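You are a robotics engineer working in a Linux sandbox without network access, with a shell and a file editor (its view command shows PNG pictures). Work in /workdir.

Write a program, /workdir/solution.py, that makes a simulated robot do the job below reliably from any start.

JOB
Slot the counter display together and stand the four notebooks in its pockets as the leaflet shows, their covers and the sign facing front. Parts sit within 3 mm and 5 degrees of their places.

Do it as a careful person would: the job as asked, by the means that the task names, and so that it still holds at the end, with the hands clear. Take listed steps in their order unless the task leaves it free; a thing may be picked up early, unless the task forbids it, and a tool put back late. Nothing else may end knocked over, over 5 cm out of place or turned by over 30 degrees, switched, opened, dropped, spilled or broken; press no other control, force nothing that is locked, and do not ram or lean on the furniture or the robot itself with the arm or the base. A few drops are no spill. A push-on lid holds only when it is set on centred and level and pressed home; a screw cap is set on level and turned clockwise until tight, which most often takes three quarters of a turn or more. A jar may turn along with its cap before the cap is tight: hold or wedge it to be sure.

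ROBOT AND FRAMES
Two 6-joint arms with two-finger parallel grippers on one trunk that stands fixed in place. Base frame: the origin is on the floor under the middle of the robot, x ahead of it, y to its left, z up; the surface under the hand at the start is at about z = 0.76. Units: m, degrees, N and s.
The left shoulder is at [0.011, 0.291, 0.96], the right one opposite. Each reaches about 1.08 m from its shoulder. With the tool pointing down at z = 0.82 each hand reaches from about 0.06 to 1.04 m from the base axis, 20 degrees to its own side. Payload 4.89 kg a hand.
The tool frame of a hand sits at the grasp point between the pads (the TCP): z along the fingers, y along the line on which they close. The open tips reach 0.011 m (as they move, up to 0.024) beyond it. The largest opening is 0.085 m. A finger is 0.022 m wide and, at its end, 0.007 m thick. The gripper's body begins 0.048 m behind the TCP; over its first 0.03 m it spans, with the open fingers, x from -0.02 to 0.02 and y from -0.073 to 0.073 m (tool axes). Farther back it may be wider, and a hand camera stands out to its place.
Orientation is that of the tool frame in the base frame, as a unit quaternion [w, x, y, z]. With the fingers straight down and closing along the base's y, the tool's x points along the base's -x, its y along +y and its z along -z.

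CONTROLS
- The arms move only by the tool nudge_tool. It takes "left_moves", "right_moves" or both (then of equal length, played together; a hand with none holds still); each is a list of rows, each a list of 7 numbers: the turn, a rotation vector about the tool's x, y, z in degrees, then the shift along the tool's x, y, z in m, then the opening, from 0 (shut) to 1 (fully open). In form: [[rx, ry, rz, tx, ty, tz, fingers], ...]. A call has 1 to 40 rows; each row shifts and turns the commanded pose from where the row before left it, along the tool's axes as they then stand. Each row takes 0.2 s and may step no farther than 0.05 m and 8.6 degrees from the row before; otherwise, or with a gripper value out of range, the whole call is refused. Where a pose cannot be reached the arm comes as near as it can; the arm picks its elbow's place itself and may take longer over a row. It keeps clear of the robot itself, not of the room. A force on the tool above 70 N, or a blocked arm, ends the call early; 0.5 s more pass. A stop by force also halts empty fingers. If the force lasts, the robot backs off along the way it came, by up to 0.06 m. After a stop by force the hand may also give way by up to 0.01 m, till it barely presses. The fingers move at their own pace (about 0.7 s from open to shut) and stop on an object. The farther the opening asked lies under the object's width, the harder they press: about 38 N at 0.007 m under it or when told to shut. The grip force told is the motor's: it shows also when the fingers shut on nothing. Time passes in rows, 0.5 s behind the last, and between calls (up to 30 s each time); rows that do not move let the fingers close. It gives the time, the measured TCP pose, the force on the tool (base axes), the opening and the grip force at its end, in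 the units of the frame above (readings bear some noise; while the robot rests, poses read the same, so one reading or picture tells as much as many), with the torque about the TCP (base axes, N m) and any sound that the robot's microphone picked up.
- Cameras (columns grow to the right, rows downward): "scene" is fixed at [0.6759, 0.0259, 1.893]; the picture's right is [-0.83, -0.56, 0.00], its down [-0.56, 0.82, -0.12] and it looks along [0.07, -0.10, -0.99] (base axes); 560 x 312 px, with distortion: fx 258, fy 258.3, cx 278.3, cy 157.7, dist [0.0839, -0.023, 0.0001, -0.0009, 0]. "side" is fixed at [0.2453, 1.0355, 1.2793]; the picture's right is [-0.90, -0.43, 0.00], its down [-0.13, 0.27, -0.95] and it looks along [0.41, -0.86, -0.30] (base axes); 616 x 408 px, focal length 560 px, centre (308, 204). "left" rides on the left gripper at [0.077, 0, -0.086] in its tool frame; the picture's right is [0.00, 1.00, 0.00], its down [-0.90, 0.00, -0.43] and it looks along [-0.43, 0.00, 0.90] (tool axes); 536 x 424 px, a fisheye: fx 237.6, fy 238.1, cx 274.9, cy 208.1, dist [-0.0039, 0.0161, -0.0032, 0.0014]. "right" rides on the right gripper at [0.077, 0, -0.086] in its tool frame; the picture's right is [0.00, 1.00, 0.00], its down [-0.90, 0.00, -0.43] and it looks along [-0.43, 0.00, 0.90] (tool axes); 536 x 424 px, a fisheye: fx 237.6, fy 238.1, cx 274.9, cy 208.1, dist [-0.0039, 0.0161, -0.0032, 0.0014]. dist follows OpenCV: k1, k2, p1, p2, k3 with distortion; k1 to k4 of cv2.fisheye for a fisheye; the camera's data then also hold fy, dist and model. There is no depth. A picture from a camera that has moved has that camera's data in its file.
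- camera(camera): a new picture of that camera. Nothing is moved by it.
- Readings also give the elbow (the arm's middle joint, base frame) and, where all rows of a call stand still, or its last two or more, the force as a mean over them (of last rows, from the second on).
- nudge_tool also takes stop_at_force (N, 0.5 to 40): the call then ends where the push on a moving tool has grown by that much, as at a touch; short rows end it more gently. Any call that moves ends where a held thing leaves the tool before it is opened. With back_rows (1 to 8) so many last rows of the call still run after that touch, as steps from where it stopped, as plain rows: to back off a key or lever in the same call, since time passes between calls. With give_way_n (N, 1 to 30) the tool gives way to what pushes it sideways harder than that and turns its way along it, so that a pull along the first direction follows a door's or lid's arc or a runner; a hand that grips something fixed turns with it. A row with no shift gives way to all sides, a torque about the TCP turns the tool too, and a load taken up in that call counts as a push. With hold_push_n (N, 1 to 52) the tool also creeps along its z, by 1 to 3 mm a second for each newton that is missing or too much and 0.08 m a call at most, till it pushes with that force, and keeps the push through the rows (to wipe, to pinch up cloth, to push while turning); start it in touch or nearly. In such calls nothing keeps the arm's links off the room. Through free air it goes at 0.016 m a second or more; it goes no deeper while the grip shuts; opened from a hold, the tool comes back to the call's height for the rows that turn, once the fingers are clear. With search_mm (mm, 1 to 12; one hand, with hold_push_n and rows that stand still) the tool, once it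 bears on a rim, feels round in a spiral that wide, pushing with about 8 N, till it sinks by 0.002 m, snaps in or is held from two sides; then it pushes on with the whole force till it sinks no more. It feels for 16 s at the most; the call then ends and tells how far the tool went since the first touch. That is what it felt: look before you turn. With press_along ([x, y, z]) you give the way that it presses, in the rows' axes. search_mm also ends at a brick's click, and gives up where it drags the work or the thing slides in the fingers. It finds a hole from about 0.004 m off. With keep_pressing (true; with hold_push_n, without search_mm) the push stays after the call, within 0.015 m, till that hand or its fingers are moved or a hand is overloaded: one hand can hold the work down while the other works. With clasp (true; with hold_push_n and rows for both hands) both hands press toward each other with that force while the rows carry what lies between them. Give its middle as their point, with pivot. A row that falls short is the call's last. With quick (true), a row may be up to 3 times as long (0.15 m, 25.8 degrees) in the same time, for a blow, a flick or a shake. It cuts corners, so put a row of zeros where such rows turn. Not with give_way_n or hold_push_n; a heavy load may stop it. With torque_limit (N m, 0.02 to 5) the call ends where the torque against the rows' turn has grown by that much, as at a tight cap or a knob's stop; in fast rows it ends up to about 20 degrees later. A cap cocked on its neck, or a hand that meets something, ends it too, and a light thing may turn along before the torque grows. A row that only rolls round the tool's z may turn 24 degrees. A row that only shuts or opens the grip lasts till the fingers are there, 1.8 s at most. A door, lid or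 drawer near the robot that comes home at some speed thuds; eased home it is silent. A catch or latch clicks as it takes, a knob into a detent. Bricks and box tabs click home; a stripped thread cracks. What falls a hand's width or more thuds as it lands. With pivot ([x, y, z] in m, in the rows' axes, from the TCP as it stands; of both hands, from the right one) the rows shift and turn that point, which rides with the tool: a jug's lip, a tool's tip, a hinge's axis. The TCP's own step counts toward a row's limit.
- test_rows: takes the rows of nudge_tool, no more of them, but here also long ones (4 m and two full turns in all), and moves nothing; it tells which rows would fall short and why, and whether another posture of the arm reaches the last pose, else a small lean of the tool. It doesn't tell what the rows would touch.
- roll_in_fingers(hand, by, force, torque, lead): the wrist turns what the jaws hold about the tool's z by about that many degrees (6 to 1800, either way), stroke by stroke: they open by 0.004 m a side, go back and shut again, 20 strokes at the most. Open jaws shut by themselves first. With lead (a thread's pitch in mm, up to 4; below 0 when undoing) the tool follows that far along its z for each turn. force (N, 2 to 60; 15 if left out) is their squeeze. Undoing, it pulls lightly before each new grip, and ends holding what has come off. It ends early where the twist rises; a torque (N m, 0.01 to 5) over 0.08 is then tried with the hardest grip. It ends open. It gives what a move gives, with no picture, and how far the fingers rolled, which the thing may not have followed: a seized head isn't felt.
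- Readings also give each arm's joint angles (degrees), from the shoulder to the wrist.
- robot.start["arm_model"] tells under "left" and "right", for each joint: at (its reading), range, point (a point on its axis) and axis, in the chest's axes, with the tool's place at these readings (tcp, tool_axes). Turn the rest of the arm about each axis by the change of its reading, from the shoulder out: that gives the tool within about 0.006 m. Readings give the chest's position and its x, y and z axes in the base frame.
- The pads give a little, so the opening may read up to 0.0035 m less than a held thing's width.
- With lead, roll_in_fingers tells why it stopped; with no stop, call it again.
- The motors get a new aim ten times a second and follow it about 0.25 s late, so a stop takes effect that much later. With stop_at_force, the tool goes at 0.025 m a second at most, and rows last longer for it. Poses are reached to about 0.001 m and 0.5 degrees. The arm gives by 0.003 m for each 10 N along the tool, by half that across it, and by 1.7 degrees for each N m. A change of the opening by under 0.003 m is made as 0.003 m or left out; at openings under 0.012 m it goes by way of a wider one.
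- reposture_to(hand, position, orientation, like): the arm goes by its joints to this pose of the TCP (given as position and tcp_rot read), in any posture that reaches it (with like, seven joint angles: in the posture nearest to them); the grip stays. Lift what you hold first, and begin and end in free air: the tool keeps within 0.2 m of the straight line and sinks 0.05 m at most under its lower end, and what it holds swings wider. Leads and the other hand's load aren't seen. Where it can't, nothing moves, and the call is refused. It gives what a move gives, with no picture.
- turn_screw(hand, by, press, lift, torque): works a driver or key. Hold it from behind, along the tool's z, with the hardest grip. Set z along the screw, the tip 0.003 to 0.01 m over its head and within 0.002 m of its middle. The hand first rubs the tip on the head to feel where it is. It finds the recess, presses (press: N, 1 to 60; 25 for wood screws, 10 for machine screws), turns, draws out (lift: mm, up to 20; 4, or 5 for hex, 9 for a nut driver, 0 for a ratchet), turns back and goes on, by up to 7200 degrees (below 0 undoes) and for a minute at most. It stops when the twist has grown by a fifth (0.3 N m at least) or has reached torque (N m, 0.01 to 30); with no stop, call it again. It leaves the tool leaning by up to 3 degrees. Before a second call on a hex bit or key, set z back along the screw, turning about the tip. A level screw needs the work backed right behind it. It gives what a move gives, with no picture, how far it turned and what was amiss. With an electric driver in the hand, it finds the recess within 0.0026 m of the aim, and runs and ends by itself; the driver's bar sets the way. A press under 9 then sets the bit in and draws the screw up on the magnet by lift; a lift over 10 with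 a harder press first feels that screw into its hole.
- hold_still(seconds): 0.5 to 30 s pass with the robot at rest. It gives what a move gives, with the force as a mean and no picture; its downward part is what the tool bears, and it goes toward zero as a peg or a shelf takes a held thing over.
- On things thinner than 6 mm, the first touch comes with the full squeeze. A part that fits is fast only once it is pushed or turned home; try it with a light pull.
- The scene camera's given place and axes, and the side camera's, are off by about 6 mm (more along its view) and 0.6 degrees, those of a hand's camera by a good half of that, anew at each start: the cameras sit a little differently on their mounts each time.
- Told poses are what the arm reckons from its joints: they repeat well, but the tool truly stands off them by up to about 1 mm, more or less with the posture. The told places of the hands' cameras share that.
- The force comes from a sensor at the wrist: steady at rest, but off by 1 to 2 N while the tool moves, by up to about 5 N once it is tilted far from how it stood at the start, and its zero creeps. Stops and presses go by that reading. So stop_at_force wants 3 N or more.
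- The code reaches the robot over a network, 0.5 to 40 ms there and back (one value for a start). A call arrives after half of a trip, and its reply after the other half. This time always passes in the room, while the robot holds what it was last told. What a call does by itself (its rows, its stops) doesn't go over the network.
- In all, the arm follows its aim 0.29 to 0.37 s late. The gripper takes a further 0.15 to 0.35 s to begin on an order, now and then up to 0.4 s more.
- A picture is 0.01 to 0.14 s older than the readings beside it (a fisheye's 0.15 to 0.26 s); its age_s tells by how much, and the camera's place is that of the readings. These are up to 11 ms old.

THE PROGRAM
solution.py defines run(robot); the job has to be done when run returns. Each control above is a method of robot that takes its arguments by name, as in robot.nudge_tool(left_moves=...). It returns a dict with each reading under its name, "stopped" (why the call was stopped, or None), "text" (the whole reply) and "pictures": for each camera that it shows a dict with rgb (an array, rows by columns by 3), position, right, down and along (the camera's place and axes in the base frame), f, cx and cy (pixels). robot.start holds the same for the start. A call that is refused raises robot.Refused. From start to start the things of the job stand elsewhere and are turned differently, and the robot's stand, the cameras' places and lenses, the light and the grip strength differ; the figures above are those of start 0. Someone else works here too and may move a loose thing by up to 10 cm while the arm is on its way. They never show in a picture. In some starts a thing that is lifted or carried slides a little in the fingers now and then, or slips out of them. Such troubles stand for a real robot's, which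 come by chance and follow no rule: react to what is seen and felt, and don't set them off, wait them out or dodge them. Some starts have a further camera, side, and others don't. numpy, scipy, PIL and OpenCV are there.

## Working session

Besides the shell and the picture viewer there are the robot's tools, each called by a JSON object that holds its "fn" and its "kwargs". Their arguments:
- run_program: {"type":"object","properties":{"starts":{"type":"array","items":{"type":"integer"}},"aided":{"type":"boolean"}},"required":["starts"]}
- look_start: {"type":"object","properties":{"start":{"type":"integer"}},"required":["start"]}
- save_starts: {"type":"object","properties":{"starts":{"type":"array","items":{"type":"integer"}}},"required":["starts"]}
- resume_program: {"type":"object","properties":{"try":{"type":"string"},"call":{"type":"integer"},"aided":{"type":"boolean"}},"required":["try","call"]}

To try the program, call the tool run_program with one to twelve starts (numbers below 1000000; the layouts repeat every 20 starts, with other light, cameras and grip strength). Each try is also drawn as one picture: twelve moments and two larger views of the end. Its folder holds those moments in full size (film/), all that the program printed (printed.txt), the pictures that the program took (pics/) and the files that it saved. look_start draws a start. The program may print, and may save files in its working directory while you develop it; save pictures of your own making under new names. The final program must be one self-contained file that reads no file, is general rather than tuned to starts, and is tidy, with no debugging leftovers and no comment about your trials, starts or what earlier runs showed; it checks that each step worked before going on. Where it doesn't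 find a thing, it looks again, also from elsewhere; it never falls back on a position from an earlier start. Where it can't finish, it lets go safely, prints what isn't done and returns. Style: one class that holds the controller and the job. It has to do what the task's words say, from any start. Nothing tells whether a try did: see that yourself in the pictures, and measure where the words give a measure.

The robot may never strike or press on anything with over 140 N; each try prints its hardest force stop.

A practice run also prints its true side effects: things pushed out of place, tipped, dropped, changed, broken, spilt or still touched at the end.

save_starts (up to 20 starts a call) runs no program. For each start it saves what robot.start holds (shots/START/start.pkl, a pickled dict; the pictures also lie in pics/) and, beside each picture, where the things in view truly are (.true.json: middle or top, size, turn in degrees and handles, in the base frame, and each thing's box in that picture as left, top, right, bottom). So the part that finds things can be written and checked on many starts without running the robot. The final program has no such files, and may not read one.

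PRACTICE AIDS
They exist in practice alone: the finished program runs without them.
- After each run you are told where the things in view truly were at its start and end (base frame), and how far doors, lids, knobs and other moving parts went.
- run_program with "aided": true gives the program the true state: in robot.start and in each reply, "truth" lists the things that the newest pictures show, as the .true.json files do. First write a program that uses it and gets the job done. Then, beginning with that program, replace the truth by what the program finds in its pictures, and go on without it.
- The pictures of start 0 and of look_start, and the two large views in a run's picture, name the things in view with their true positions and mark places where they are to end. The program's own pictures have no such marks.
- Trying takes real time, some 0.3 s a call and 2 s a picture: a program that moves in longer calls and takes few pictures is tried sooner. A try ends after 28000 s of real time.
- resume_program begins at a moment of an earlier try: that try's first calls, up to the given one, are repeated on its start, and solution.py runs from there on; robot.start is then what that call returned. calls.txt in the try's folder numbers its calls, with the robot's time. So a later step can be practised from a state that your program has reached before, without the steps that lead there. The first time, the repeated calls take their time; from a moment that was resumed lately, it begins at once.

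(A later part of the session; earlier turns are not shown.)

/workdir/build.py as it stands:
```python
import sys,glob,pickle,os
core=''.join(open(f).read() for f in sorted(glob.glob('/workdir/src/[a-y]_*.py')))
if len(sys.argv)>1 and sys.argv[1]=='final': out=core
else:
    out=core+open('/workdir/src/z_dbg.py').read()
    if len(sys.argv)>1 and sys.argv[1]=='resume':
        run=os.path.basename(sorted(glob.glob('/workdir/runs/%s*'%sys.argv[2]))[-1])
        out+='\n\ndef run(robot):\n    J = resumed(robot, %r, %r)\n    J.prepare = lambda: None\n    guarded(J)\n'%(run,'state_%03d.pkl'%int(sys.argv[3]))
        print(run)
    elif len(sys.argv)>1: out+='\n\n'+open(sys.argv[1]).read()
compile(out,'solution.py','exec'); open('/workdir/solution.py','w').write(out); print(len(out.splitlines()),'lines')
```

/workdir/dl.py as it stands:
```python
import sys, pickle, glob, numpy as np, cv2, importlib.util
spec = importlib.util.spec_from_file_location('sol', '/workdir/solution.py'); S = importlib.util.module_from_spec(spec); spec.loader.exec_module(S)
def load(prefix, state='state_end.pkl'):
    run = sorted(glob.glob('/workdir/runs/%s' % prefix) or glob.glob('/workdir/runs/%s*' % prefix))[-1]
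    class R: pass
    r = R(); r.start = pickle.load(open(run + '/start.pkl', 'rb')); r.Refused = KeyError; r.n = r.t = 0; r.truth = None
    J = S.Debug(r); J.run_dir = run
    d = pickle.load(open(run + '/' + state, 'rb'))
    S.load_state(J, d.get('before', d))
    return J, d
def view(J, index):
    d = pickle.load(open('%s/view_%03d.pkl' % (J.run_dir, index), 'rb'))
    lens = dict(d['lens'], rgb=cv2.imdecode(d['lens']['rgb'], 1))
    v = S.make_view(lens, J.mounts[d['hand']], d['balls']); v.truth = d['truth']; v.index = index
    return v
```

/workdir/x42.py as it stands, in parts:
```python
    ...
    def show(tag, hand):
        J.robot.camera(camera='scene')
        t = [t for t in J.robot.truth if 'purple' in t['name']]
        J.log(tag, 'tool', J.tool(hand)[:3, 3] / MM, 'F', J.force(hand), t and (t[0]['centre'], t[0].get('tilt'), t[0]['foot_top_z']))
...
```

{"fn": "run_program", "kwargs": {"starts": [147,148,149,150,151,152], "aided": true}}

```text
start 147: the program ran to its end; ended at 2530 s after 678 calls; force stops 0; side effects: none; picture: runs/060_start147/film.png
truly, at the start (base frame, m): plywood cheek middle [0.721, -0.057, 0.816], turned -75.0 degrees; plywood cheek middle [0.732, -0.095, 0.816], turned -75.0 degrees; plywood cheek middle [0.743, -0.134, 0.816], turned -75.0 degrees; low cross panel middle [0.531, 0.427, 0.795], turned -88.0 degrees; medium cross panel middle [0.581, 0.429, 0.808], turned -88.0 degrees; tall cross panel middle [0.631, 0.431, 0.82], turned -88.0 degrees; display sign middle [0.678, 0.432, 0.881], turned -88.0 degrees; green display notebook middle [0.591, -0.236, 0.841], turned -100.0 degrees; purple display notebook middle [0.64, -0.245, 0.841], turned -100.0 degrees; red display notebook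 middle [0.69, -0.253, 0.841], turned -100.0 degrees; orange display notebook middle [0.739, -0.261, 0.841], turned -100.0 degrees; panel holder middle [0.606, 0.43, 0.775], turned -88.0 degrees; notebook holder middle [0.665, -0.249, 0.781], turned -100.0 degrees; cheek holder middle [0.732, -0.095, 0.773], turned -75.0 degrees; display base middle [0.7, 0.12, 0.785], turned -90.0 degrees
truly, at the end (base frame, m): plywood cheek middle [0.699, 0.22, 0.812], turned -90.0 degrees; plywood cheek middle [0.7, 0.117, 0.812], turned -90.0 degrees; plywood cheek middle [0.7, 0.015, 0.812], turned -90.0 degrees; low cross panel middle [0.668, 0.118, 0.808], turned -90.0 degrees; medium cross panel middle [0.684, 0.118, 0.82], turned -90.0 degrees; tall cross panel middle [0.7, 0.118, 0.833], turned -90.0 degrees; display sign middle [0.73, 0.118, 0.893], turned -90.0 degrees; green display notebook middle [0.676, 0.065, 0.853], turned -90.0 degrees; purple display notebook middle [0.693, 0.066, 0.883], turned -90.0 degrees; red display notebook middle [0.675, 0.169, 0.853], turned -90.0 degrees; orange display notebook middle [0.692, 0.169, 0.883], turned -90.0 degrees; panel holder middle [0.604, 0.43, 0.775], turned -88.0 degrees; notebook holder middle [0.665, -0.249, 0.781], turned -100.0 degrees
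the middle cheek left the fingers; trying again
the right cheek left the fingers; trying again
the low panel left the fingers; trying again
the medium panel left the fingers; trying again
the red notebook left the fingers; trying again
the orange notebook left the fingers; trying again
the sign left the fingers; trying again
The display is complete.

start 148: the program ran to its end; ended at 1283 s after 280 calls; force stops 1, the hardest at 70 N; side effects: none; picture: runs/060_start148/film.png
truly, at the start (base frame, m): plywood cheek middle [0.854, -0.052, 0.816], turned -92.0 degrees; plywood cheek middle [0.852, -0.092, 0.816], turned -92.0 degrees; plywood cheek middle [0.851, -0.132, 0.816], turned -92.0 degrees; low cross panel middle [0.682, 0.385, 0.795], turned -64.0 degrees; medium cross panel middle [0.727, 0.407, 0.808], turned -64.0 degrees; tall cross panel middle [0.772, 0.429, 0.82], turned -64.0 degrees; display sign middle [0.815, 0.449, 0.881], turned -64.0 degrees; green display notebook middle [0.696, -0.253, 0.841], turned -104.0 degrees; purple display notebook middle [0.745, -0.266, 0.841], turned -104.0 degrees; red display notebook middle [0.793, -0.278, 0.841], turned -104.0 degrees; orange display notebook middle [0.842, -0.29, 0.841], turned -104.0 degrees; notebook holder middle [0.769, -0.272, 0.781], turned -104.0 degrees; panel holder middle [0.75, 0.418, 0.775], turned -64.0 degrees; display base middle [0.85, 0.12, 0.785], turned -90.0 degrees
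truly, at the end (base frame, m): plywood cheek middle [0.85, 0.223, 0.812], turned -90.0 degrees; plywood cheek middle [0.85, 0.12, 0.812], turned -90.0 degrees; plywood cheek middle [1.017, -0.101, 0.762], turned -77.0 degrees; low cross panel middle [0.682, 0.385, 0.795], turned -64.0 degrees; medium cross panel middle [0.727, 0.407, 0.808], turned -64.0 degrees; tall cross panel middle [0.772, 0.429, 0.82], turned -64.0 degrees; display sign middle [0.815, 0.449, 0.881], turned -64.0 degrees; green display notebook middle [0.696, -0.253, 0.841], turned -104.0 degrees; purple display notebook middle [0.745, -0.266, 0.841], turned -104.0 degrees; red display notebook middle [0.793, -0.278, 0.841], turned -104.0 degrees; orange display notebook middle [0.842, -0.29, 0.841], turned -104.0 degrees
the middle cheek left the fingers; trying again
the right cheek left the fingers; trying again
the fingers missed the right cheek; trying again
the fingers missed the right cheek; trying again
the fingers missed the right cheek; trying again
the fingers missed the right cheek; trying again
[275 1270s] !!! LOST right cheek RuntimeError('the fingers missed the right cheek')
Not in place: right cheek, low panel, medium panel, tall panel, green notebook, red notebook, purple notebook, orange notebook, sign

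start 149: the program ran to its end; ended at 2166 s after 640 calls; force stops 0; side effects: none; picture: runs/060_start149/film.png
truly, at the start (base frame, m): plywood cheek middle [0.8, -0.2, 0.816], turned -85.0 degrees; plywood cheek middle [0.803, -0.239, 0.816], turned -85.0 degrees; plywood cheek middle [0.806, -0.279, 0.816], turned -85.0 degrees; low cross panel middle [0.657, 0.229, 0.795], turned -56.0 degrees; medium cross panel middle [0.698, 0.257, 0.808], turned -56.0 degrees; tall cross panel middle [0.739, 0.285, 0.82], turned -56.0 degrees; display sign middle [0.778, 0.312, 0.881], turned -56.0 degrees; green display notebook middle [0.749, -0.399, 0.841], turned -88.0 degrees; purple display notebook middle [0.799, -0.397, 0.841], turned -88.0 degrees; red display notebook middle [0.848, -0.395, 0.841], turned -88.0 degrees; orange display notebook middle [0.898, -0.393, 0.841], turned -88.0 degrees; panel holder middle [0.719, 0.271, 0.775], turned -56.0 degrees; display base middle [0.75, -0.03, 0.785], turned -90.0 degrees; notebook holder middle [0.824, -0.396, 0.781], turned -88.0 degrees; cheek holder middle [0.803, -0.239, 0.773], turned -85.0 degrees
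truly, at the end (base frame, m): plywood cheek middle [0.749, 0.07, 0.812], turned -90.0 degrees; plywood cheek middle [0.75, -0.033, 0.812], turned -89.0 degrees; plywood cheek middle [0.751, -0.136, 0.812], turned -90.0 degrees; low cross panel middle [0.718, -0.033, 0.808], turned -90.0 degrees; medium cross panel middle [0.734, -0.033, 0.82], turned -90.0 degrees; tall cross panel middle [0.75, -0.033, 0.833], turned -90.0 degrees; display sign middle [0.78, -0.033, 0.893], turned -90.0 degrees; green display notebook middle [0.724, -0.082, 0.853], turned -90.0 degrees; purple display notebook middle [0.741, -0.083, 0.883], turned -90.0 degrees; red display notebook middle [0.725, 0.02, 0.853], turned -90.0 degrees; orange display notebook middle [0.741, 0.018, 0.883], turned -90.0 degrees; panel holder middle [0.719, 0.271, 0.775], turned -56.0 degrees
the right cheek left the fingers; trying again
the medium panel left the fingers; trying again
the tall panel left the fingers; trying again
the green notebook left the fingers; trying again
the red notebook left the fingers; trying again
The display is complete.

start 150: the program ran to its end; ended at 2333 s after 693 calls; force stops 0; side effects: none; picture: runs/060_start150/film.png
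truly, at the start (base frame, m): plywood cheek middle [0.709, -0.16, 0.816], turned -75.0 degrees; plywood cheek middle [0.719, -0.198, 0.816], turned -75.0 degrees; plywood cheek middle [0.73, -0.237, 0.816], turned -75.0 degrees; low cross panel middle [0.703, 0.303, 0.795], turned -61.0 degrees; medium cross panel middle [0.747, 0.327, 0.808], turned -61.0 degrees; tall cross panel middle [0.79, 0.352, 0.82], turned -61.0 degrees; display sign middle [0.831, 0.375, 0.881], turned -61.0 degrees; green display notebook middle [0.695, -0.389, 0.841], turned -80.0 degrees; purple display notebook middle [0.744, -0.38, 0.841], turned -80.0 degrees; red display notebook middle [0.793, -0.372, 0.841], turned -80.0 degrees; orange display notebook middle [0.842, -0.363, 0.841], turned -80.0 degrees; notebook holder middle [0.768, -0.376, 0.781], turned -80.0 degrees; cheek holder middle [0.719, -0.198, 0.773], turned -75.0 degrees; panel holder middle [0.769, 0.34, 0.775], turned -61.0 degrees
truly, at the end (base frame, m): plywood cheek middle [0.792, 0.124, 0.812], turned -90.0 degrees; plywood cheek middle [0.793, 0.021, 0.812], turned -90.0 degrees; plywood cheek middle [0.793, -0.082, 0.812], turned -90.0 degrees; low cross panel middle [0.76, 0.021, 0.808], turned -90.0 degrees; medium cross panel middle [0.777, 0.021, 0.82], turned -90.0 degrees; tall cross panel middle [0.793, 0.021, 0.833], turned -90.0 degrees; display sign middle [0.823, 0.021, 0.893], turned -90.0 degrees; green display notebook middle [0.768, -0.031, 0.853], turned -90.0 degrees; purple display notebook middle [0.785, -0.031, 0.883], turned -90.0 degrees; red display notebook middle [0.767, 0.073, 0.853], turned -90.0 degrees; orange display notebook middle [0.782, 0.072, 0.883], turned -90.0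 degrees
the left cheek left the fingers; trying again
the middle cheek left the fingers; trying again
the low panel does not sit right; trying again
the low panel does not sit right; trying again
the green notebook left the fingers; trying again
the purple notebook left the fingers; trying again
The display is complete.

start 151: the program ran to its end; ended at 3007 s after 816 calls; force stops 0; side effects: none; picture: runs/060_start151/film.png
truly, at the start (base frame, m): plywood cheek middle [0.806, -0.231, 0.816], turned -111.0 degrees; plywood cheek middle [0.791, -0.268, 0.816], turned -111.0 degrees; plywood cheek middle [0.777, -0.306, 0.816], turned -111.0 degrees; low cross panel middle [0.55, 0.244, 0.795], turned -64.0 degrees; medium cross panel middle [0.595, 0.266, 0.808], turned -64.0 degrees; tall cross panel middle [0.64, 0.288, 0.82], turned -64.0 degrees; display sign middle [0.682, 0.309, 0.881], turned -64.0 degrees; green display notebook middle [0.745, -0.448, 0.841], turned -84.0 degrees; purple display notebook middle [0.795, -0.443, 0.841], turned -84.0 degrees; red display notebook middle [0.844, -0.437, 0.841], turned -84.0 degrees; orange display notebook middle [0.894, -0.432, 0.841], turned -84.0 degrees; panel holder middle [0.618, 0.277, 0.775], turned -64.0 degrees; notebook holder middle [0.819, -0.44, 0.781], turned -84.0 degrees; cheek holder middle [0.791, -0.268, 0.773], turned -111.0 degrees
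truly, at the end (base frame, m): plywood cheek middle [0.75, 0.071, 0.812], turned -90.0 degrees; plywood cheek middle [0.75, -0.032, 0.812], turned -90.0 degrees; plywood cheek middle [0.75, -0.135, 0.812], turned -90.0 degrees; low cross panel middle [0.718, -0.031, 0.808], turned -90.0 degrees; medium cross panel middle [0.734, -0.031, 0.82], turned -90.0 degrees; tall cross panel middle [0.75, -0.032, 0.833], turned -90.0 degrees; display sign middle [0.78, -0.032, 0.893], turned -90.0 degrees; green display notebook middle [0.727, -0.083, 0.853], turned -90.0 degrees; purple display notebook middle [0.742, -0.083, 0.883], turned -90.0 degrees; red display notebook middle [0.726, 0.02, 0.853], turned -90.0 degrees; orange display notebook middle [0.743, 0.02, 0.883], turned -90.0 degrees; panel holder middle [0.618, 0.277, 0.775], turned -64.0 degrees
the middle cheek left the fingers; trying again
the right cheek left the fingers; trying again
the tall panel left the fingers; trying again
the green notebook left the fingers; trying again
the purple notebook left the fingers; trying again
the purple notebook cannot be taken up; trying again
The display is complete.

start 152: the program ran to its end; ended at 2581 s after 594 calls; force stops 0; side effects: none; picture: runs/060_start152/film.png
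truly, at the start (base frame, m): plywood cheek middle [0.757, -0.106, 0.816], turned -96.0 degrees; plywood cheek middle [0.753, -0.146, 0.816], turned -96.0 degrees; plywood cheek middle [0.749, -0.186, 0.816], turned -96.0 degrees; low cross panel middle [0.567, 0.355, 0.795], turned -96.0 degrees; medium cross panel middle [0.616, 0.35, 0.808], turned -96.0 degrees; tall cross panel middle [0.666, 0.344, 0.82], turned -96.0 degrees; display sign middle [0.713, 0.339, 0.881], turned -96.0 degrees; green display notebook middle [0.579, -0.304, 0.841], turned -85.0 degrees; purple display notebook middle [0.629, -0.3, 0.841], turned -85.0 degrees; red display notebook middle [0.679, -0.295, 0.841], turned -85.0 degrees; orange display notebook middle [0.729, -0.291, 0.841], turned -85.0 degrees; panel holder middle [0.641, 0.347, 0.775], turned -96.0 degrees; notebook holder middle [0.654, -0.298, 0.781], turned -85.0 degrees; display base middle [0.75, 0.07, 0.785], turned -90.0 degrees; cheek holder middle [0.753, -0.146, 0.773], turned -96.0 degrees
truly, at the end (base frame, m): plywood cheek middle [0.75, 0.171, 0.812], turned -90.0 degrees; plywood cheek middle [0.75, 0.068, 0.812], turned -90.0 degrees; plywood cheek middle [0.75, -0.035, 0.812], turned -90.0 degrees; low cross panel middle [0.718, 0.069, 0.809], turned -90.0 degrees; medium cross panel middle [0.734, 0.069, 0.821], turned -90.0 degrees; tall cross panel middle [0.75, 0.068, 0.835], turned -90.0 degrees; display sign middle [0.78, 0.068, 0.893], turned -90.0 degrees; green display notebook middle [0.725, 0.017, 0.853], turned -90.0 degrees; purple display notebook middle [0.739, 0.016, 0.883], turned -90.0 degrees; red display notebook middle [0.726, 0.119, 0.853], turned -90.0 degrees; orange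 display notebook middle [0.756, 0.102, 0.889], turned -73.0 degrees; panel holder middle [0.641, 0.347, 0.775], turned -96.0 degrees; notebook holder middle [0.654, -0.298, 0.781], turned -85.0 degrees
the orange notebook left the fingers; trying again
the orange notebook is lost; trying again
the orange notebook cannot be taken up; trying again
the orange notebook cannot be taken up; trying again
the orange notebook cannot be taken up; trying again
[524 2344s] !!! LOST orange notebook LookupError('the orange notebook is lost')
Not in place: orange notebook
```

```bash
cd /workdir && sed -n '/DROP right cheek/,$p' runs/060_start148/log.txt | cut -c1-290 | grep -v 'locate\| way \|final ' | head -70
```

```text
[136  432s] !!! DROP right cheek carry 0.71 [   8.38 -145.48  142.37]
[138  435s] !!! FAIL RuntimeError('the right cheek left the fingers')
[138  435s] === MOVE right cheek to base None x 0 z -96 lean 180 flip 0 cost inf
[151  524s] !!! hunt right cheek True lead 150 at [994.95 -86.37 760.88] normal [0. 0. 1.] up [ 1.   -0.04 -0.  ] sup 0.78 vs truth [-0.05 -1.37 -1.12] yaw -18.3 tilt 90 case 31
[164  579s] !!! hunt right cheek True lead 1 at [993.56 -85.93 760.88] normal [-0. -0.  1.] up [ 1.   -0.05  0.  ] sup 0.78 vs truth [-1.44 -0.93 -1.12] yaw -18.7 tilt 90 case 35
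[167  607s] take right edges F [-0.4 -0.1 -0.7] [-0.2  0.3  0.2]
[170  638s] sight True right cheek [-0.25  0.79  0.9 ] [-0.12 -0.17  0.01] match 0.80 sup 0.83 vs truth [-0.55 -1.22 -0.33] yaw -18.8 tilt 90 case 36
[173  644s]   send right 11 {'stop_at_force': 3} err [-2.2   0.77 -4.44] [-0.01 -0.15  0.09] F [-0.1  0.6  1.1] gap 63.2  []
[174  647s]   send right 3 {} err [-1.09  2.58 -5.03] [-0.42 -0.32  0.37] F [-2.3  4.3 15.5] gap 0.0  []
[176  652s]   send right 4 {} err [ 2.71 -3.1   9.25] [0.03 0.32 0.19] F [ 0.4 -0.1  0.1] gap 63.2  []
[176  652s] missed gap 63.2
[176  652s] !!! FAIL RuntimeError('the fingers missed the right cheek')
[176  652s] === MOVE right cheek to base None x 0 z -96 lean 180 flip 0 cost inf
[188  730s] !!! hunt right cheek True lead 12 at [998.25 -97.79 760.88] normal [-0.  0.  1.] up [1.   0.06 0.  ] sup 0.76 vs truth [-0.75 -0.79 -1.12] yaw -11.6 tilt 90 case 40
[189  753s] take right edges F [ 0.1 -0.4  0.1] [-0.2  0.1 -0.4]
[193  787s] sight True right cheek [-0.33  0.73  0.71] [-0.05 -0.08  0.1 ] match 0.73 sup 0.86 vs truth [-0.03 -1.08 -0.38] yaw -11.7 tilt 90 case 41
[196  793s] ### NUDGED red notebook [0.793, -0.278, 0.841] 0 -> [0.796, -0.277, 0.842] 2 ['right'] room 300 3
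[196  793s]   send right 10 {'stop_at_force': 3} err [-3.43 -0.12 -5.57] [-0.   -0.12  0.03] F [-0.6 -0.5  1.6] gap 63.2  []
[197  795s] ### NUDGED red notebook [0.796, -0.277, 0.842] 2 -> [0.793, -0.278, 0.841] 0 ['right'] room 300 7
[197  795s]   send right 3 {} err [-0.75  2.14 -5.47] [-0.03 -0.67 -0.21] F [-0.2 -0.5  2.6] gap 0.0 stopped in row 3 (right hand): the held thing left the tool; the commanded pose is now the measured one []
[199  799s] missed gap 63.2
[199  799s] !!! FAIL RuntimeError('the fingers missed the right cheek')
[199  799s] === MOVE right cheek to base None x 0 z -96 lean 180 flip 0 cost inf
[212  882s] !!! hunt right cheek True lead 8 at [1002.12  -91.24  760.89] normal [0. 0. 1.] up [ 1.    0.08 -0.  ] sup 0.80 vs truth [-0.88 -0.24 -1.11] yaw -2.2 tilt 90 case 45
[214  912s] take right edges F [-0.5 -0.1 -0.2] [ 0.2  0.5 -0.5]
[218  946s] sight True right cheek [-0.25  0.58  0.67] [ 0.05 -0.37 -0.09] match 0.82 sup 0.84 vs truth [-0.19 -0.44 -0.54] yaw -2.6 tilt 90 case 46
[221  952s]   send right 11 {'stop_at_force': 3} err [-3.26  0.23 -6.03] [-0.1  -0.57  0.03] F [-0.5  1.   0.7] gap 63.2  []
[222  953s]   send right 3 {} err [-1.97  1.15 -3.97] [-0.02 -0.63  0.25] F [ 0.  -1.5  4.6] gap 14.5 stopped in row 1 (right hand): the force on the tool passed its limit at 70 N (the readings are from after the []
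[224  957s]   send right 4 {} err [ 1.23 -0.32  2.2 ] [-0.19  0.24 -0.3 ] F [-0.4  0.5  0. ] gap 63.2  []
[224  957s] missed gap 63.2
[224  957s] !!! FAIL RuntimeError('the fingers missed the right cheek')
[224  957s] === MOVE right cheek to base None x 0 z -96 lean 180 flip 0 cost inf
[235 1034s]   send left 25 {'stop_at_force': 12} err [3.07 0.11 1.16] [-0.13  0.35 -0.19] F [ 0.  -1.6 -1.3] gap 85.2  []
[239 1044s] !!! hunt right cheek True lead 5 at [1006.55  -87.42  760.86] normal [ 0. -0.  1.] up [ 1.    0.06 -0.  ] sup 0.79 vs truth [-0.45 -0.42 -1.14] yaw -10.5 tilt 90 case 50
[240 1067s] take right edges F [-0.1 -0.7 -0.2] [-0.1  0.7  0. ]
[245 1103s] sight True right cheek [-0.61  0.91  0.26] [-0.12 -0.4  -0.04] match 0.81 sup 0.82 vs truth [-0.16 -1.02 -0.23] yaw -10.9 tilt 90 case 51
[248 1109s]   send right 10 {'stop_at_force': 3} err [-2.36  0.94 -4.36] [ 0.13 -0.05 -0.25] F [-0.1  0.1  0.4] gap 63.2  []
[249 1112s]   send right 3 {} err [-0.68  1.93 -5.08] [-0.32 -0.28  0.13] F [-4.   2.3 15.6] gap 0.0  []
[251 1116s]   send right 4 {} err [ 3.03 -1.93  8.73] [-0.09  0.3  -0.09] F [0.  0.9 0.4] gap 63.2  []
[251 1116s] missed gap 63.2
[251 1116s] !!! FAIL RuntimeError('the fingers missed the right cheek')
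[251 1116s] === MOVE right cheek to base None x 0 z -96 lean 180 flip 0 cost inf
[263 1198s] !!! hunt right cheek True lead 5 at [1010.37  -92.2   760.88] normal [-0.  0.  1.] up [1.   0.08 0.  ] sup 0.72 vs truth [-0.63 -0.2  -1.12] yaw -9.6 tilt 90 case 54
[265 1224s] take right edges F [-0.3 -0.8 -0.1] [ 0.7  2.  -0.1]
[269 1258s] sight True right cheek [-0.26  0.65  0.59] [-0.07 -0.2   0.02] match 0.82 sup 0.84 vs truth [-0.02 -0.42 -0.46] yaw -9.8 tilt 90 case 55
[272 1263s]   send right 10 {'stop_at_force': 3} err [-0.59  0.63 -3.94] [0.11 0.13 0.26] F [0.2 0.  1.5] gap 63.2 stopped in row 8 (right hand): the force on the tool changed by as much as was asked; the commanded pose now l []
[273 1266s]   send right 3 {} err [-1.98  2.44 -5.38] [-0.01 -0.32  0.17] F [-3.1  4.2 10.1] gap 0.0  []
[275 1270s]   send right 4 {} err [ 0.71 -1.88  5.43] [-0.01 -0.32  0.17] F [0.2 0.4 0.4] gap 63.2  []
[275 1270s] missed gap 63.2
[275 1270s] !!! FAIL RuntimeError('the fingers missed the right cheek')
[275 1270s] !!! LOST right cheek RuntimeError('the fingers missed the right cheek')
[276 1277s]   send right 28 {} err [-1.  -1.6 -1.7] [0.23 0.34 0.11] F [-0.2  0.9  0.1] gap 63.2  []
[280 1283s] END
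```

```bash
cd /workdir && sed -n '/DROP orange/,$p' runs/060_start152/log.txt | cut -c1-250 | grep -v 'locate\| way \|final ' | head -40; echo; sed -n '/MOVE low panel/,/MOVE medium/p' runs/060_start150/log.txt | cut -c1-270 | grep -v 'locate\| way ' | head -60
```

```text
[352  932s] !!! DROP orange notebook hover 0.84 [ 26.95  65.18 244.9 ]
[353  934s] ### NUDGED purple notebook [0.742, 0.017, 0.883] 0 -> [0.739, 0.016, 0.883] 5 ['right'] room 300 113
[354  936s] !!! FAIL RuntimeError('the orange notebook left the fingers')
[354  936s] === MOVE orange notebook to base None x 0 z -146 lean 180 flip 0 cost inf
[365 1011s] !!! hunt orange notebook False lead 0 at [776.06 134.8  926.26] normal [0.98 0.19 0.05] up [-0.02 -0.19  0.98] sup 0.63 vs truth [12.06 34.8  37.26] yaw -24.6 tilt 59 case 63
[375 1112s] !!! hunt orange notebook False lead 0 at [776.06 134.8  926.26] normal [0.98 0.19 0.05] up [-0.02 -0.19  0.98] sup 0.45 vs truth [12.06 34.8  37.26] yaw -24.6 tilt 59 case 66
[387 1221s] !!! hunt orange notebook False lead 0 at [776.06 134.8  926.26] normal [0.98 0.19 0.05] up [-0.02 -0.19  0.98] sup 0.38 vs truth [12.06 34.8  37.26] yaw -24.6 tilt 59 case 70
[399 1371s] !!! hunt orange notebook False lead 0 at [776.06 134.8  926.26] normal [0.98 0.19 0.05] up [-0.02 -0.19  0.98] sup 0.71 vs truth [12.06 34.8  37.26] yaw -24.6 tilt 59 case 73
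[399 1371s] !!! FAIL LookupError('the orange notebook is lost')
[399 1371s] === MOVE orange notebook to base None x 0 z -146 lean 180 flip 0 cost inf
[413 1497s] !!! hunt orange notebook True lead 48 at [729.57 122.13 759.59] normal [ 0.01 -0.    1.  ] up [-0. -1. -0.] sup 0.88 vs truth [ -34.43   22.13 -129.41] yaw -36.3 tilt 59 case 77
[413 1497s] !!! FAIL LookupError('the orange notebook cannot be taken up')
[413 1497s] === MOVE orange notebook to base None x 0 z -146 lean 180 flip 0 cost inf
[426 1607s] !!! hunt orange notebook True lead 1 at [730.02 121.67 758.04] normal [-0.03  0.01 -1.  ] up [0.   1.   0.01] sup 0.78 vs truth [ -33.98   21.67 -130.96] yaw -36.3 tilt 59 case 81
[426 1607s] !!! FAIL LookupError('the orange notebook cannot be taken up')
[426 1607s] === MOVE orange notebook to base None x 0 z -146 lean 180 flip 0 cost inf
[442 1724s] !!! hunt orange notebook False lead 0 at [730.02 121.67 758.04] normal [-0.03  0.01 -1.  ] up [0.   1.   0.01] sup 0.65 vs truth [ -33.98   21.67 -130.96] yaw -36.3 tilt 59 case 85
[454 1824s] !!! hunt orange notebook True lead 183 at [762.78 116.42 866.03] normal [-0.84 -0.   -0.54] up [-0.54 -0.02  0.84] sup 0.67 vs truth [ -1.22  16.42 -22.97] yaw -35.3 tilt 59 case 88
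[469 1880s] !!! hunt orange notebook True lead 329 at [524.33 342.73 850.56] normal [ 0.97 -0.21 -0.09] up [ 0.05 -0.18  0.98] sup 0.66 vs truth [-239.67  242.73  -38.44] yaw 41.0 tilt 59 case 92
[469 1880s] !!! FAIL LookupError('the orange notebook cannot be taken up')
[469 1880s] === MOVE orange notebook to base None x 0 z -146 lean 180 flip 0 cost inf
[483 1995s] !!! hunt orange notebook False lead 0 at [524.33 342.73 837.72] normal [ 0.97 -0.21 -0.09] up [ 0.05 -0.18  0.98] sup 0.64 vs truth [-239.67  242.73  -51.28] yaw 41.0 tilt 59 case 94
[493 2089s]   send left 19 {'stop_at_force': 12} err [-44.1   48.47   8.95] [12.35  5.81 40.34] F [-0.8  0.1 -0.2] gap 85.3  []
[494 2090s]   send left 14 {'stop_at_force': 12} err [-43.6   47.97   8.56] [12.26  5.84 39.84] F [-0.9  0.3 -0.2] gap 85.3  []
[495 2091s]   send left 14 {'stop_at_force': 12} err [-42.91  47.27   8.41] [12.06  5.86 39.4 ] F [-0.6  0.5  0.2] gap 85.3  []
[497 2095s] !!! hunt orange notebook False lead 0 at [524.33 342.73 837.72] normal [ 0.97 -0.21 -0.09] up [ 0.05 -0.18  0.98] sup 0.64 vs truth [-239.67  242.73  -51.28] yaw 41.0 tilt 59 case 96
[511 2192s] !!! hunt orange notebook False lead 0 at [524.33 342.73 837.72] normal [ 0.97 -0.21 -0.09] up [ 0.05 -0.18  0.98] sup 0.58 vs truth [-239.67  242.73  -51.28] yaw 41.0 tilt 59 case 99
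[524 2344s] !!! hunt orange notebook False lead 0 at [524.33 342.73 837.72] normal [ 0.97 -0.21 -0.09] up [ 0.05 -0.18  0.98] sup 0.54 vs truth [-239.67  242.73  -51.28] yaw 41.0 tilt 59 case 101
[524 2344s] !!! FAIL LookupError('the orange notebook is lost')
[524 2344s] !!! LOST orange notebook LookupError('the orange notebook is lost')
[525 2368s] === MOVE sign to base left x 10 z -4 lean 15 flip 1 cost 0.27
[539 2435s] hold sign vs seat [  0.46  -1.75 124.88] [ 0.01 -0.26  0.06] | in hand [ 0.2   0.08 -0.91] [ 0.01 -0.12 -0.18] | holder [ 2.34 -0.21 -0.61] [-0.08 -0.03 -0.01] sup 0.88 0.78 case 104
[542 2439s] hold sign vs seat [-0.34  2.26 83.17] [ 0.33 -0.06  0.06] | in hand [0.29 0.09 0.19] [ 0.08 -0.04  0.03] | holder [-0.16  0.08  0.05] [-0.   -0.    0.06] sup 0.90 0.68 case 105
[545 2441s] hold sign vs seat [-0.22  1.25 83.35] [ 0.34 -0.09  0.  ] | in hand [ 0.73  0.08 -0.19] [-0.06 -0.13  0.08] | holder [ 0.4  -0.31 -0.17] [-0.01 -0.02  0.06] sup 0.88 0.69 case 106
[548 2444s] hold sign vs seat [-0.13  1.11 83.32] [0.33 0.   0.06] | in hand [-0.02 -0.04  0.22] [ 0.08 -0.14 -0.06] | holder [-0.06  0.34  0.19] [ 0.01  0.   -0.05] sup 0.89 0.73 case 107
[551 2446s] hold sign vs seat [-0.18  1.21 83.2 ] [0.11 0.03 0.07] | in hand [-0.31  0.02  0.04] [-0.01  0.1   0.09] | holder [-0.49 -0.18  0.16] [ 0.    0.02 -0.04] sup 0.88 0.71 case 108
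[554 2448s] hold sign vs seat [ 0.05  0.9  83.23] [0.26 0.07 0.1 ] | in hand [-0.14  0.02 -0.07] [ 0.01  0.04 -0.06] | holder [ 0.1   0.1  -0.21] [-0.02 -0.01  0.01] sup 0.87 0.74 case 109
[556 2452s] lower 4 vs seat [ 0.07  1.69 80.52] [ 0.18 -0.01  0.09] dF [-0.1  0.   0.6]
[559 2453s] hold sign vs seat [-0.51 -2.17 85.56] [-0.42  0.03  0.04] | in hand [-0.12 -0.13 -0.51] [-0.11  0.07 -0.09] | holder [ 0.21 -0.23 -0.24] [ 0.04  0.01 -0.02] sup 0.90 0.71 case 110
[562 2455s] hold sign vs seat [-0.59 -2.14 83.04] [-0.47  0.04  0.01] | in hand [-0.04 -0.09  0.04] [0.1  0.03 0.  ] | holder [-0.34  0.18  0.06] [0.01 0.01 0.01] sup 0.91 0.70 case 111

[238  798s] === MOVE low panel to base left x 20 z 0 lean 0 flip 0 cost 0.31
[247  822s] grip left x 20 z 0 lean 0 flip 0 gap 3.9 force 22.2 final True
[252  839s] hold low panel vs seat [ 1.47 -0.52 75.45] [ 0.11  0.18 -0.17] | in hand [  1.03  -0.   -16.26] [-0.06  0.18 -0.13] | holder [0.33 0.88 0.34] [0.02 0.06 0.06] sup 0.88 0.86 case 43
[255  842s] hold low panel vs seat [ 0.2  -0.7  50.61] [-0.28  0.14 -0.22] | in hand [ 0.44 -0.25 -0.06] [-0.09 -0.05 -0.05] | holder [ 0.01 -0.34  0.18] [-0.01  0.02  0.  ] sup 0.85 0.79 case 44
[258  844s] hold low panel vs seat [-0.96  0.16 50.1 ] [0.26 0.44 0.33] | in hand [-0.18  0.22 -0.17] [0.05 0.16 0.06] | holder [ 0.21  0.13 -0.01] [ 0.02  0.01 -0.01] sup 0.82 0.80 case 45
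[259  848s] lower 4 vs seat [-0.47 -0.66 36.62] [0.18 0.2  0.41] dF [-0.3 -0.5 -1.2]
[260  850s]   send left 7 {'stop_at_force': 13} err [-2.9  -0.32 -4.78] [-0.2  -0.51 -0.11] F [-1.7 -5.2  8.3] gap 3.9  []
[261  855s]   send left 24 {'stop_at_force': 13} err [-0.89 -0.58 -3.99] [-0.44 -0.92 -0.27] F [-2.6 -7.8 15.9] gap 4.5  []
[262  858s]   send left 11 {'stop_at_force': 13} err [ 0.99  0.61 -2.41] [-0.15  0.33 -0.02] F [-5.4 -3.  21. ] gap 3.9  []
[262  858s] lower 13 vs seat [-0.25  0.2   0.04] [ 0.42 -0.37  0.33] dF [-2.8  4.8  5.1]
[264  864s]   send left 13 {'stop_at_force': 4} err [ 2.06  0.14 11.57] [0.39 0.51 0.36] F [ 0.  -0.4  0. ] gap 12.0  []
[277  900s]   send left 1 {} err [-0.12 -0.05 -4.07] [ 0.09 -0.3   0.16] F [-1.5  0.3  7.7] gap 0.0  []
[278  902s]   send left 5 {} err [ 0.   -0.14  4.09] [-0.06 -0.22  0.17] F [ 0.  -0.3 -0.4] gap 0.0  []
[278  902s] !!! FAIL RuntimeError('the low panel does not sit right')
[278  902s] === MOVE low panel to base right x -20 z 0 lean 0 flip 1 cost 0.31
[291  988s] !!! hunt low panel True lead 1 at [765.1   19.02 823.4 ] normal [ 1.    0.02 -0.  ] up [ 0.   -0.06  1.  ] sup 0.93 vs truth [-0.9  -0.98 -0.6 ] yaw -0.7 tilt 4 case 48
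[303 1039s] press [-0.  0. -9.] [23.15  5.68] right 5.7 d [0.8  0.32] F [-1.2  0.2 -0.6] left 23.2 d [ 1.44 -0.89] F [ 0.3 -2.1  3.3] stopped in row 13 (left hand): the
[304 1041s] press [ -0.01   3.   -12.  ] [23.2   2.02] right 2.0 d [0.7  0.62] F [-1.9 -0.9  2.7] left 23.2 d [ 1.94 -0.69] F [0.4 0.5 3. ] stopped in row 9 (left hand): the 
[305 1044s] press [ -0.01   3.   -15.  ] [23.38  1.56] right 1.6 d [1.1  0.92] F [-2.3 -2.3  3.7] left 23.4 d [ 2.04 -0.29] F [ 0.  -0.3  3.2] stopped in row 9 (left hand): the 
[306 1046s] press [ -0.01   3.   -19.  ] [23.19  1.36] right 1.4 d [1.3  0.92] F [-1.7 -2.4  1.9] left 23.2 d [2.44 0.21] F [1.  1.2 3.4] stopped in row 10 (left hand): the
[308 1050s] !!! FAIL RuntimeError('the low panel does not sit right')
[308 1050s] === MOVE low panel to base right x -20 z 0 lean 0 flip 1 cost 0.31
[321 1137s] !!! hunt low panel True lead 3 at [765.17  18.37 819.22] normal [ 1.    0.02 -0.  ] up [ 0.   -0.1   0.99] sup 0.93 vs truth [-0.83 -0.63 -0.78] yaw 0.2 tilt 6 case 51
[321 1137s] take left faces F [-0.3  0.3  0.6] [-0.7  0.  -0.2]
[324 1166s] sight True low panel [-0.22  0.44 -0.62] [-0.3  -0.27  0.14] match 0.84 sup 0.93 vs truth [-0.41 -0.34 -1.38] yaw 0.3 tilt 6 case 52
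[327 1172s] grip left x 20 z 0 lean 0 flip 0 gap 3.9 force 22.3 final True
[329 1180s] ### MOVED display base [0.797, 0.022, 0.785] -89.0 -> [0.793, 0.023, 0.785] -90.0
[329 1180s] draw_out True dF [ 0.  -0.3 -0.7]
[333 1188s] hold low panel vs seat [ 4.37  5.46 90.92] [-0.13 -1.91 -0.12] | in hand [2.44 0.06 0.08] [-0.05 -1.97 -0.07] | holder [-5.74  1.44  1.07] [-0.01 -0.01 -0.03] sup 0.89 0.86 case 53
[336 1192s] hold low panel vs seat [-0.36 -0.4  50.21] [ 0.04 -0.09  0.02] | in hand [-0.17 -0.25 -0.01] [-0.06 -0.03 -0.  ] | holder [-0.03 -0.36  0.31] [0.01 0.14 0.02] sup 0.88 0.78 case 54
[337 1195s] lower 4 vs seat [-0.5  -0.57 37.76] [ 0.04 -0.25  0.02] dF [-0.9 -0.3  1.5]
[340 1205s]   send left 10 {'stop_at_force': 13} err [-0.02 -0.35 -3.04] [ 0.01 -0.31  0.15] F [-2.9 -0.8  6.6] gap 3.9  []
[340 1205s] lower 13 vs seat [-0.22 -0.62  0.4 ] [ 0.03 -0.41 -0.14] dF [-2.8  1.   4.6]
[342 1211s]   send left 13 {'stop_at_force': 4} err [-0.29  0.01  3.57] [-0.32  0.17  0.07] F [-0.4 -0.5  0.5] gap 12.0  []
[350 1239s]   send left 12 {'stop_at_force': 40} err [ 0.56 -1.35 -7.73] [ 0.11 -0.19  0.22] F [-0.9  0.  15.3] gap 0.0  []
[350 1239s]   send right 12 {'stop_at_force': 40} err [-0.83  1.59 -7.38] [ 0.   -0.62 -0.03] F [-2.6 -0.5 14.7] gap 0.0  []
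[350 1239s] press [-0.  0. -9.] [-1.09 -1.46] left -1.1 d [0.21 0.18] F [-0.9  0.  15.3] right -1.5 d [-0.06  0.21] F [-2.6 -0.5 14.7] 
[352 1243s] === MOVE medium panel to base left x 20 z 3 lean 0 flip 0 cost 0.64
```

```bash
cd /workdir && python3 build.py && cat > t_v.py <<'EOF'
from dl import *
ims=[]
for a in sys.argv[1:]:
    run,c=a.split(':'); d=pickle.load(open(glob.glob('runs/%s/case_%03d_*.pkl'%(run,int(c)))[0],'rb'))
    ims.append(np.hstack([cv2.imdecode(pickle.load(open('runs/%s/view_%03d.pkl'%(run,i),'rb'))['lens']['rgb'],1)[...,::-1] for i in d['views']]))
cv2.imwrite('v/show.png',cv2.resize(np.vstack(ims),None,fx=.85,fy=.85,interpolation=cv2.INTER_AREA))
EOF
python3 t_v.py 060_start152:63 060_start152:92
```

```text
2735 lines
```

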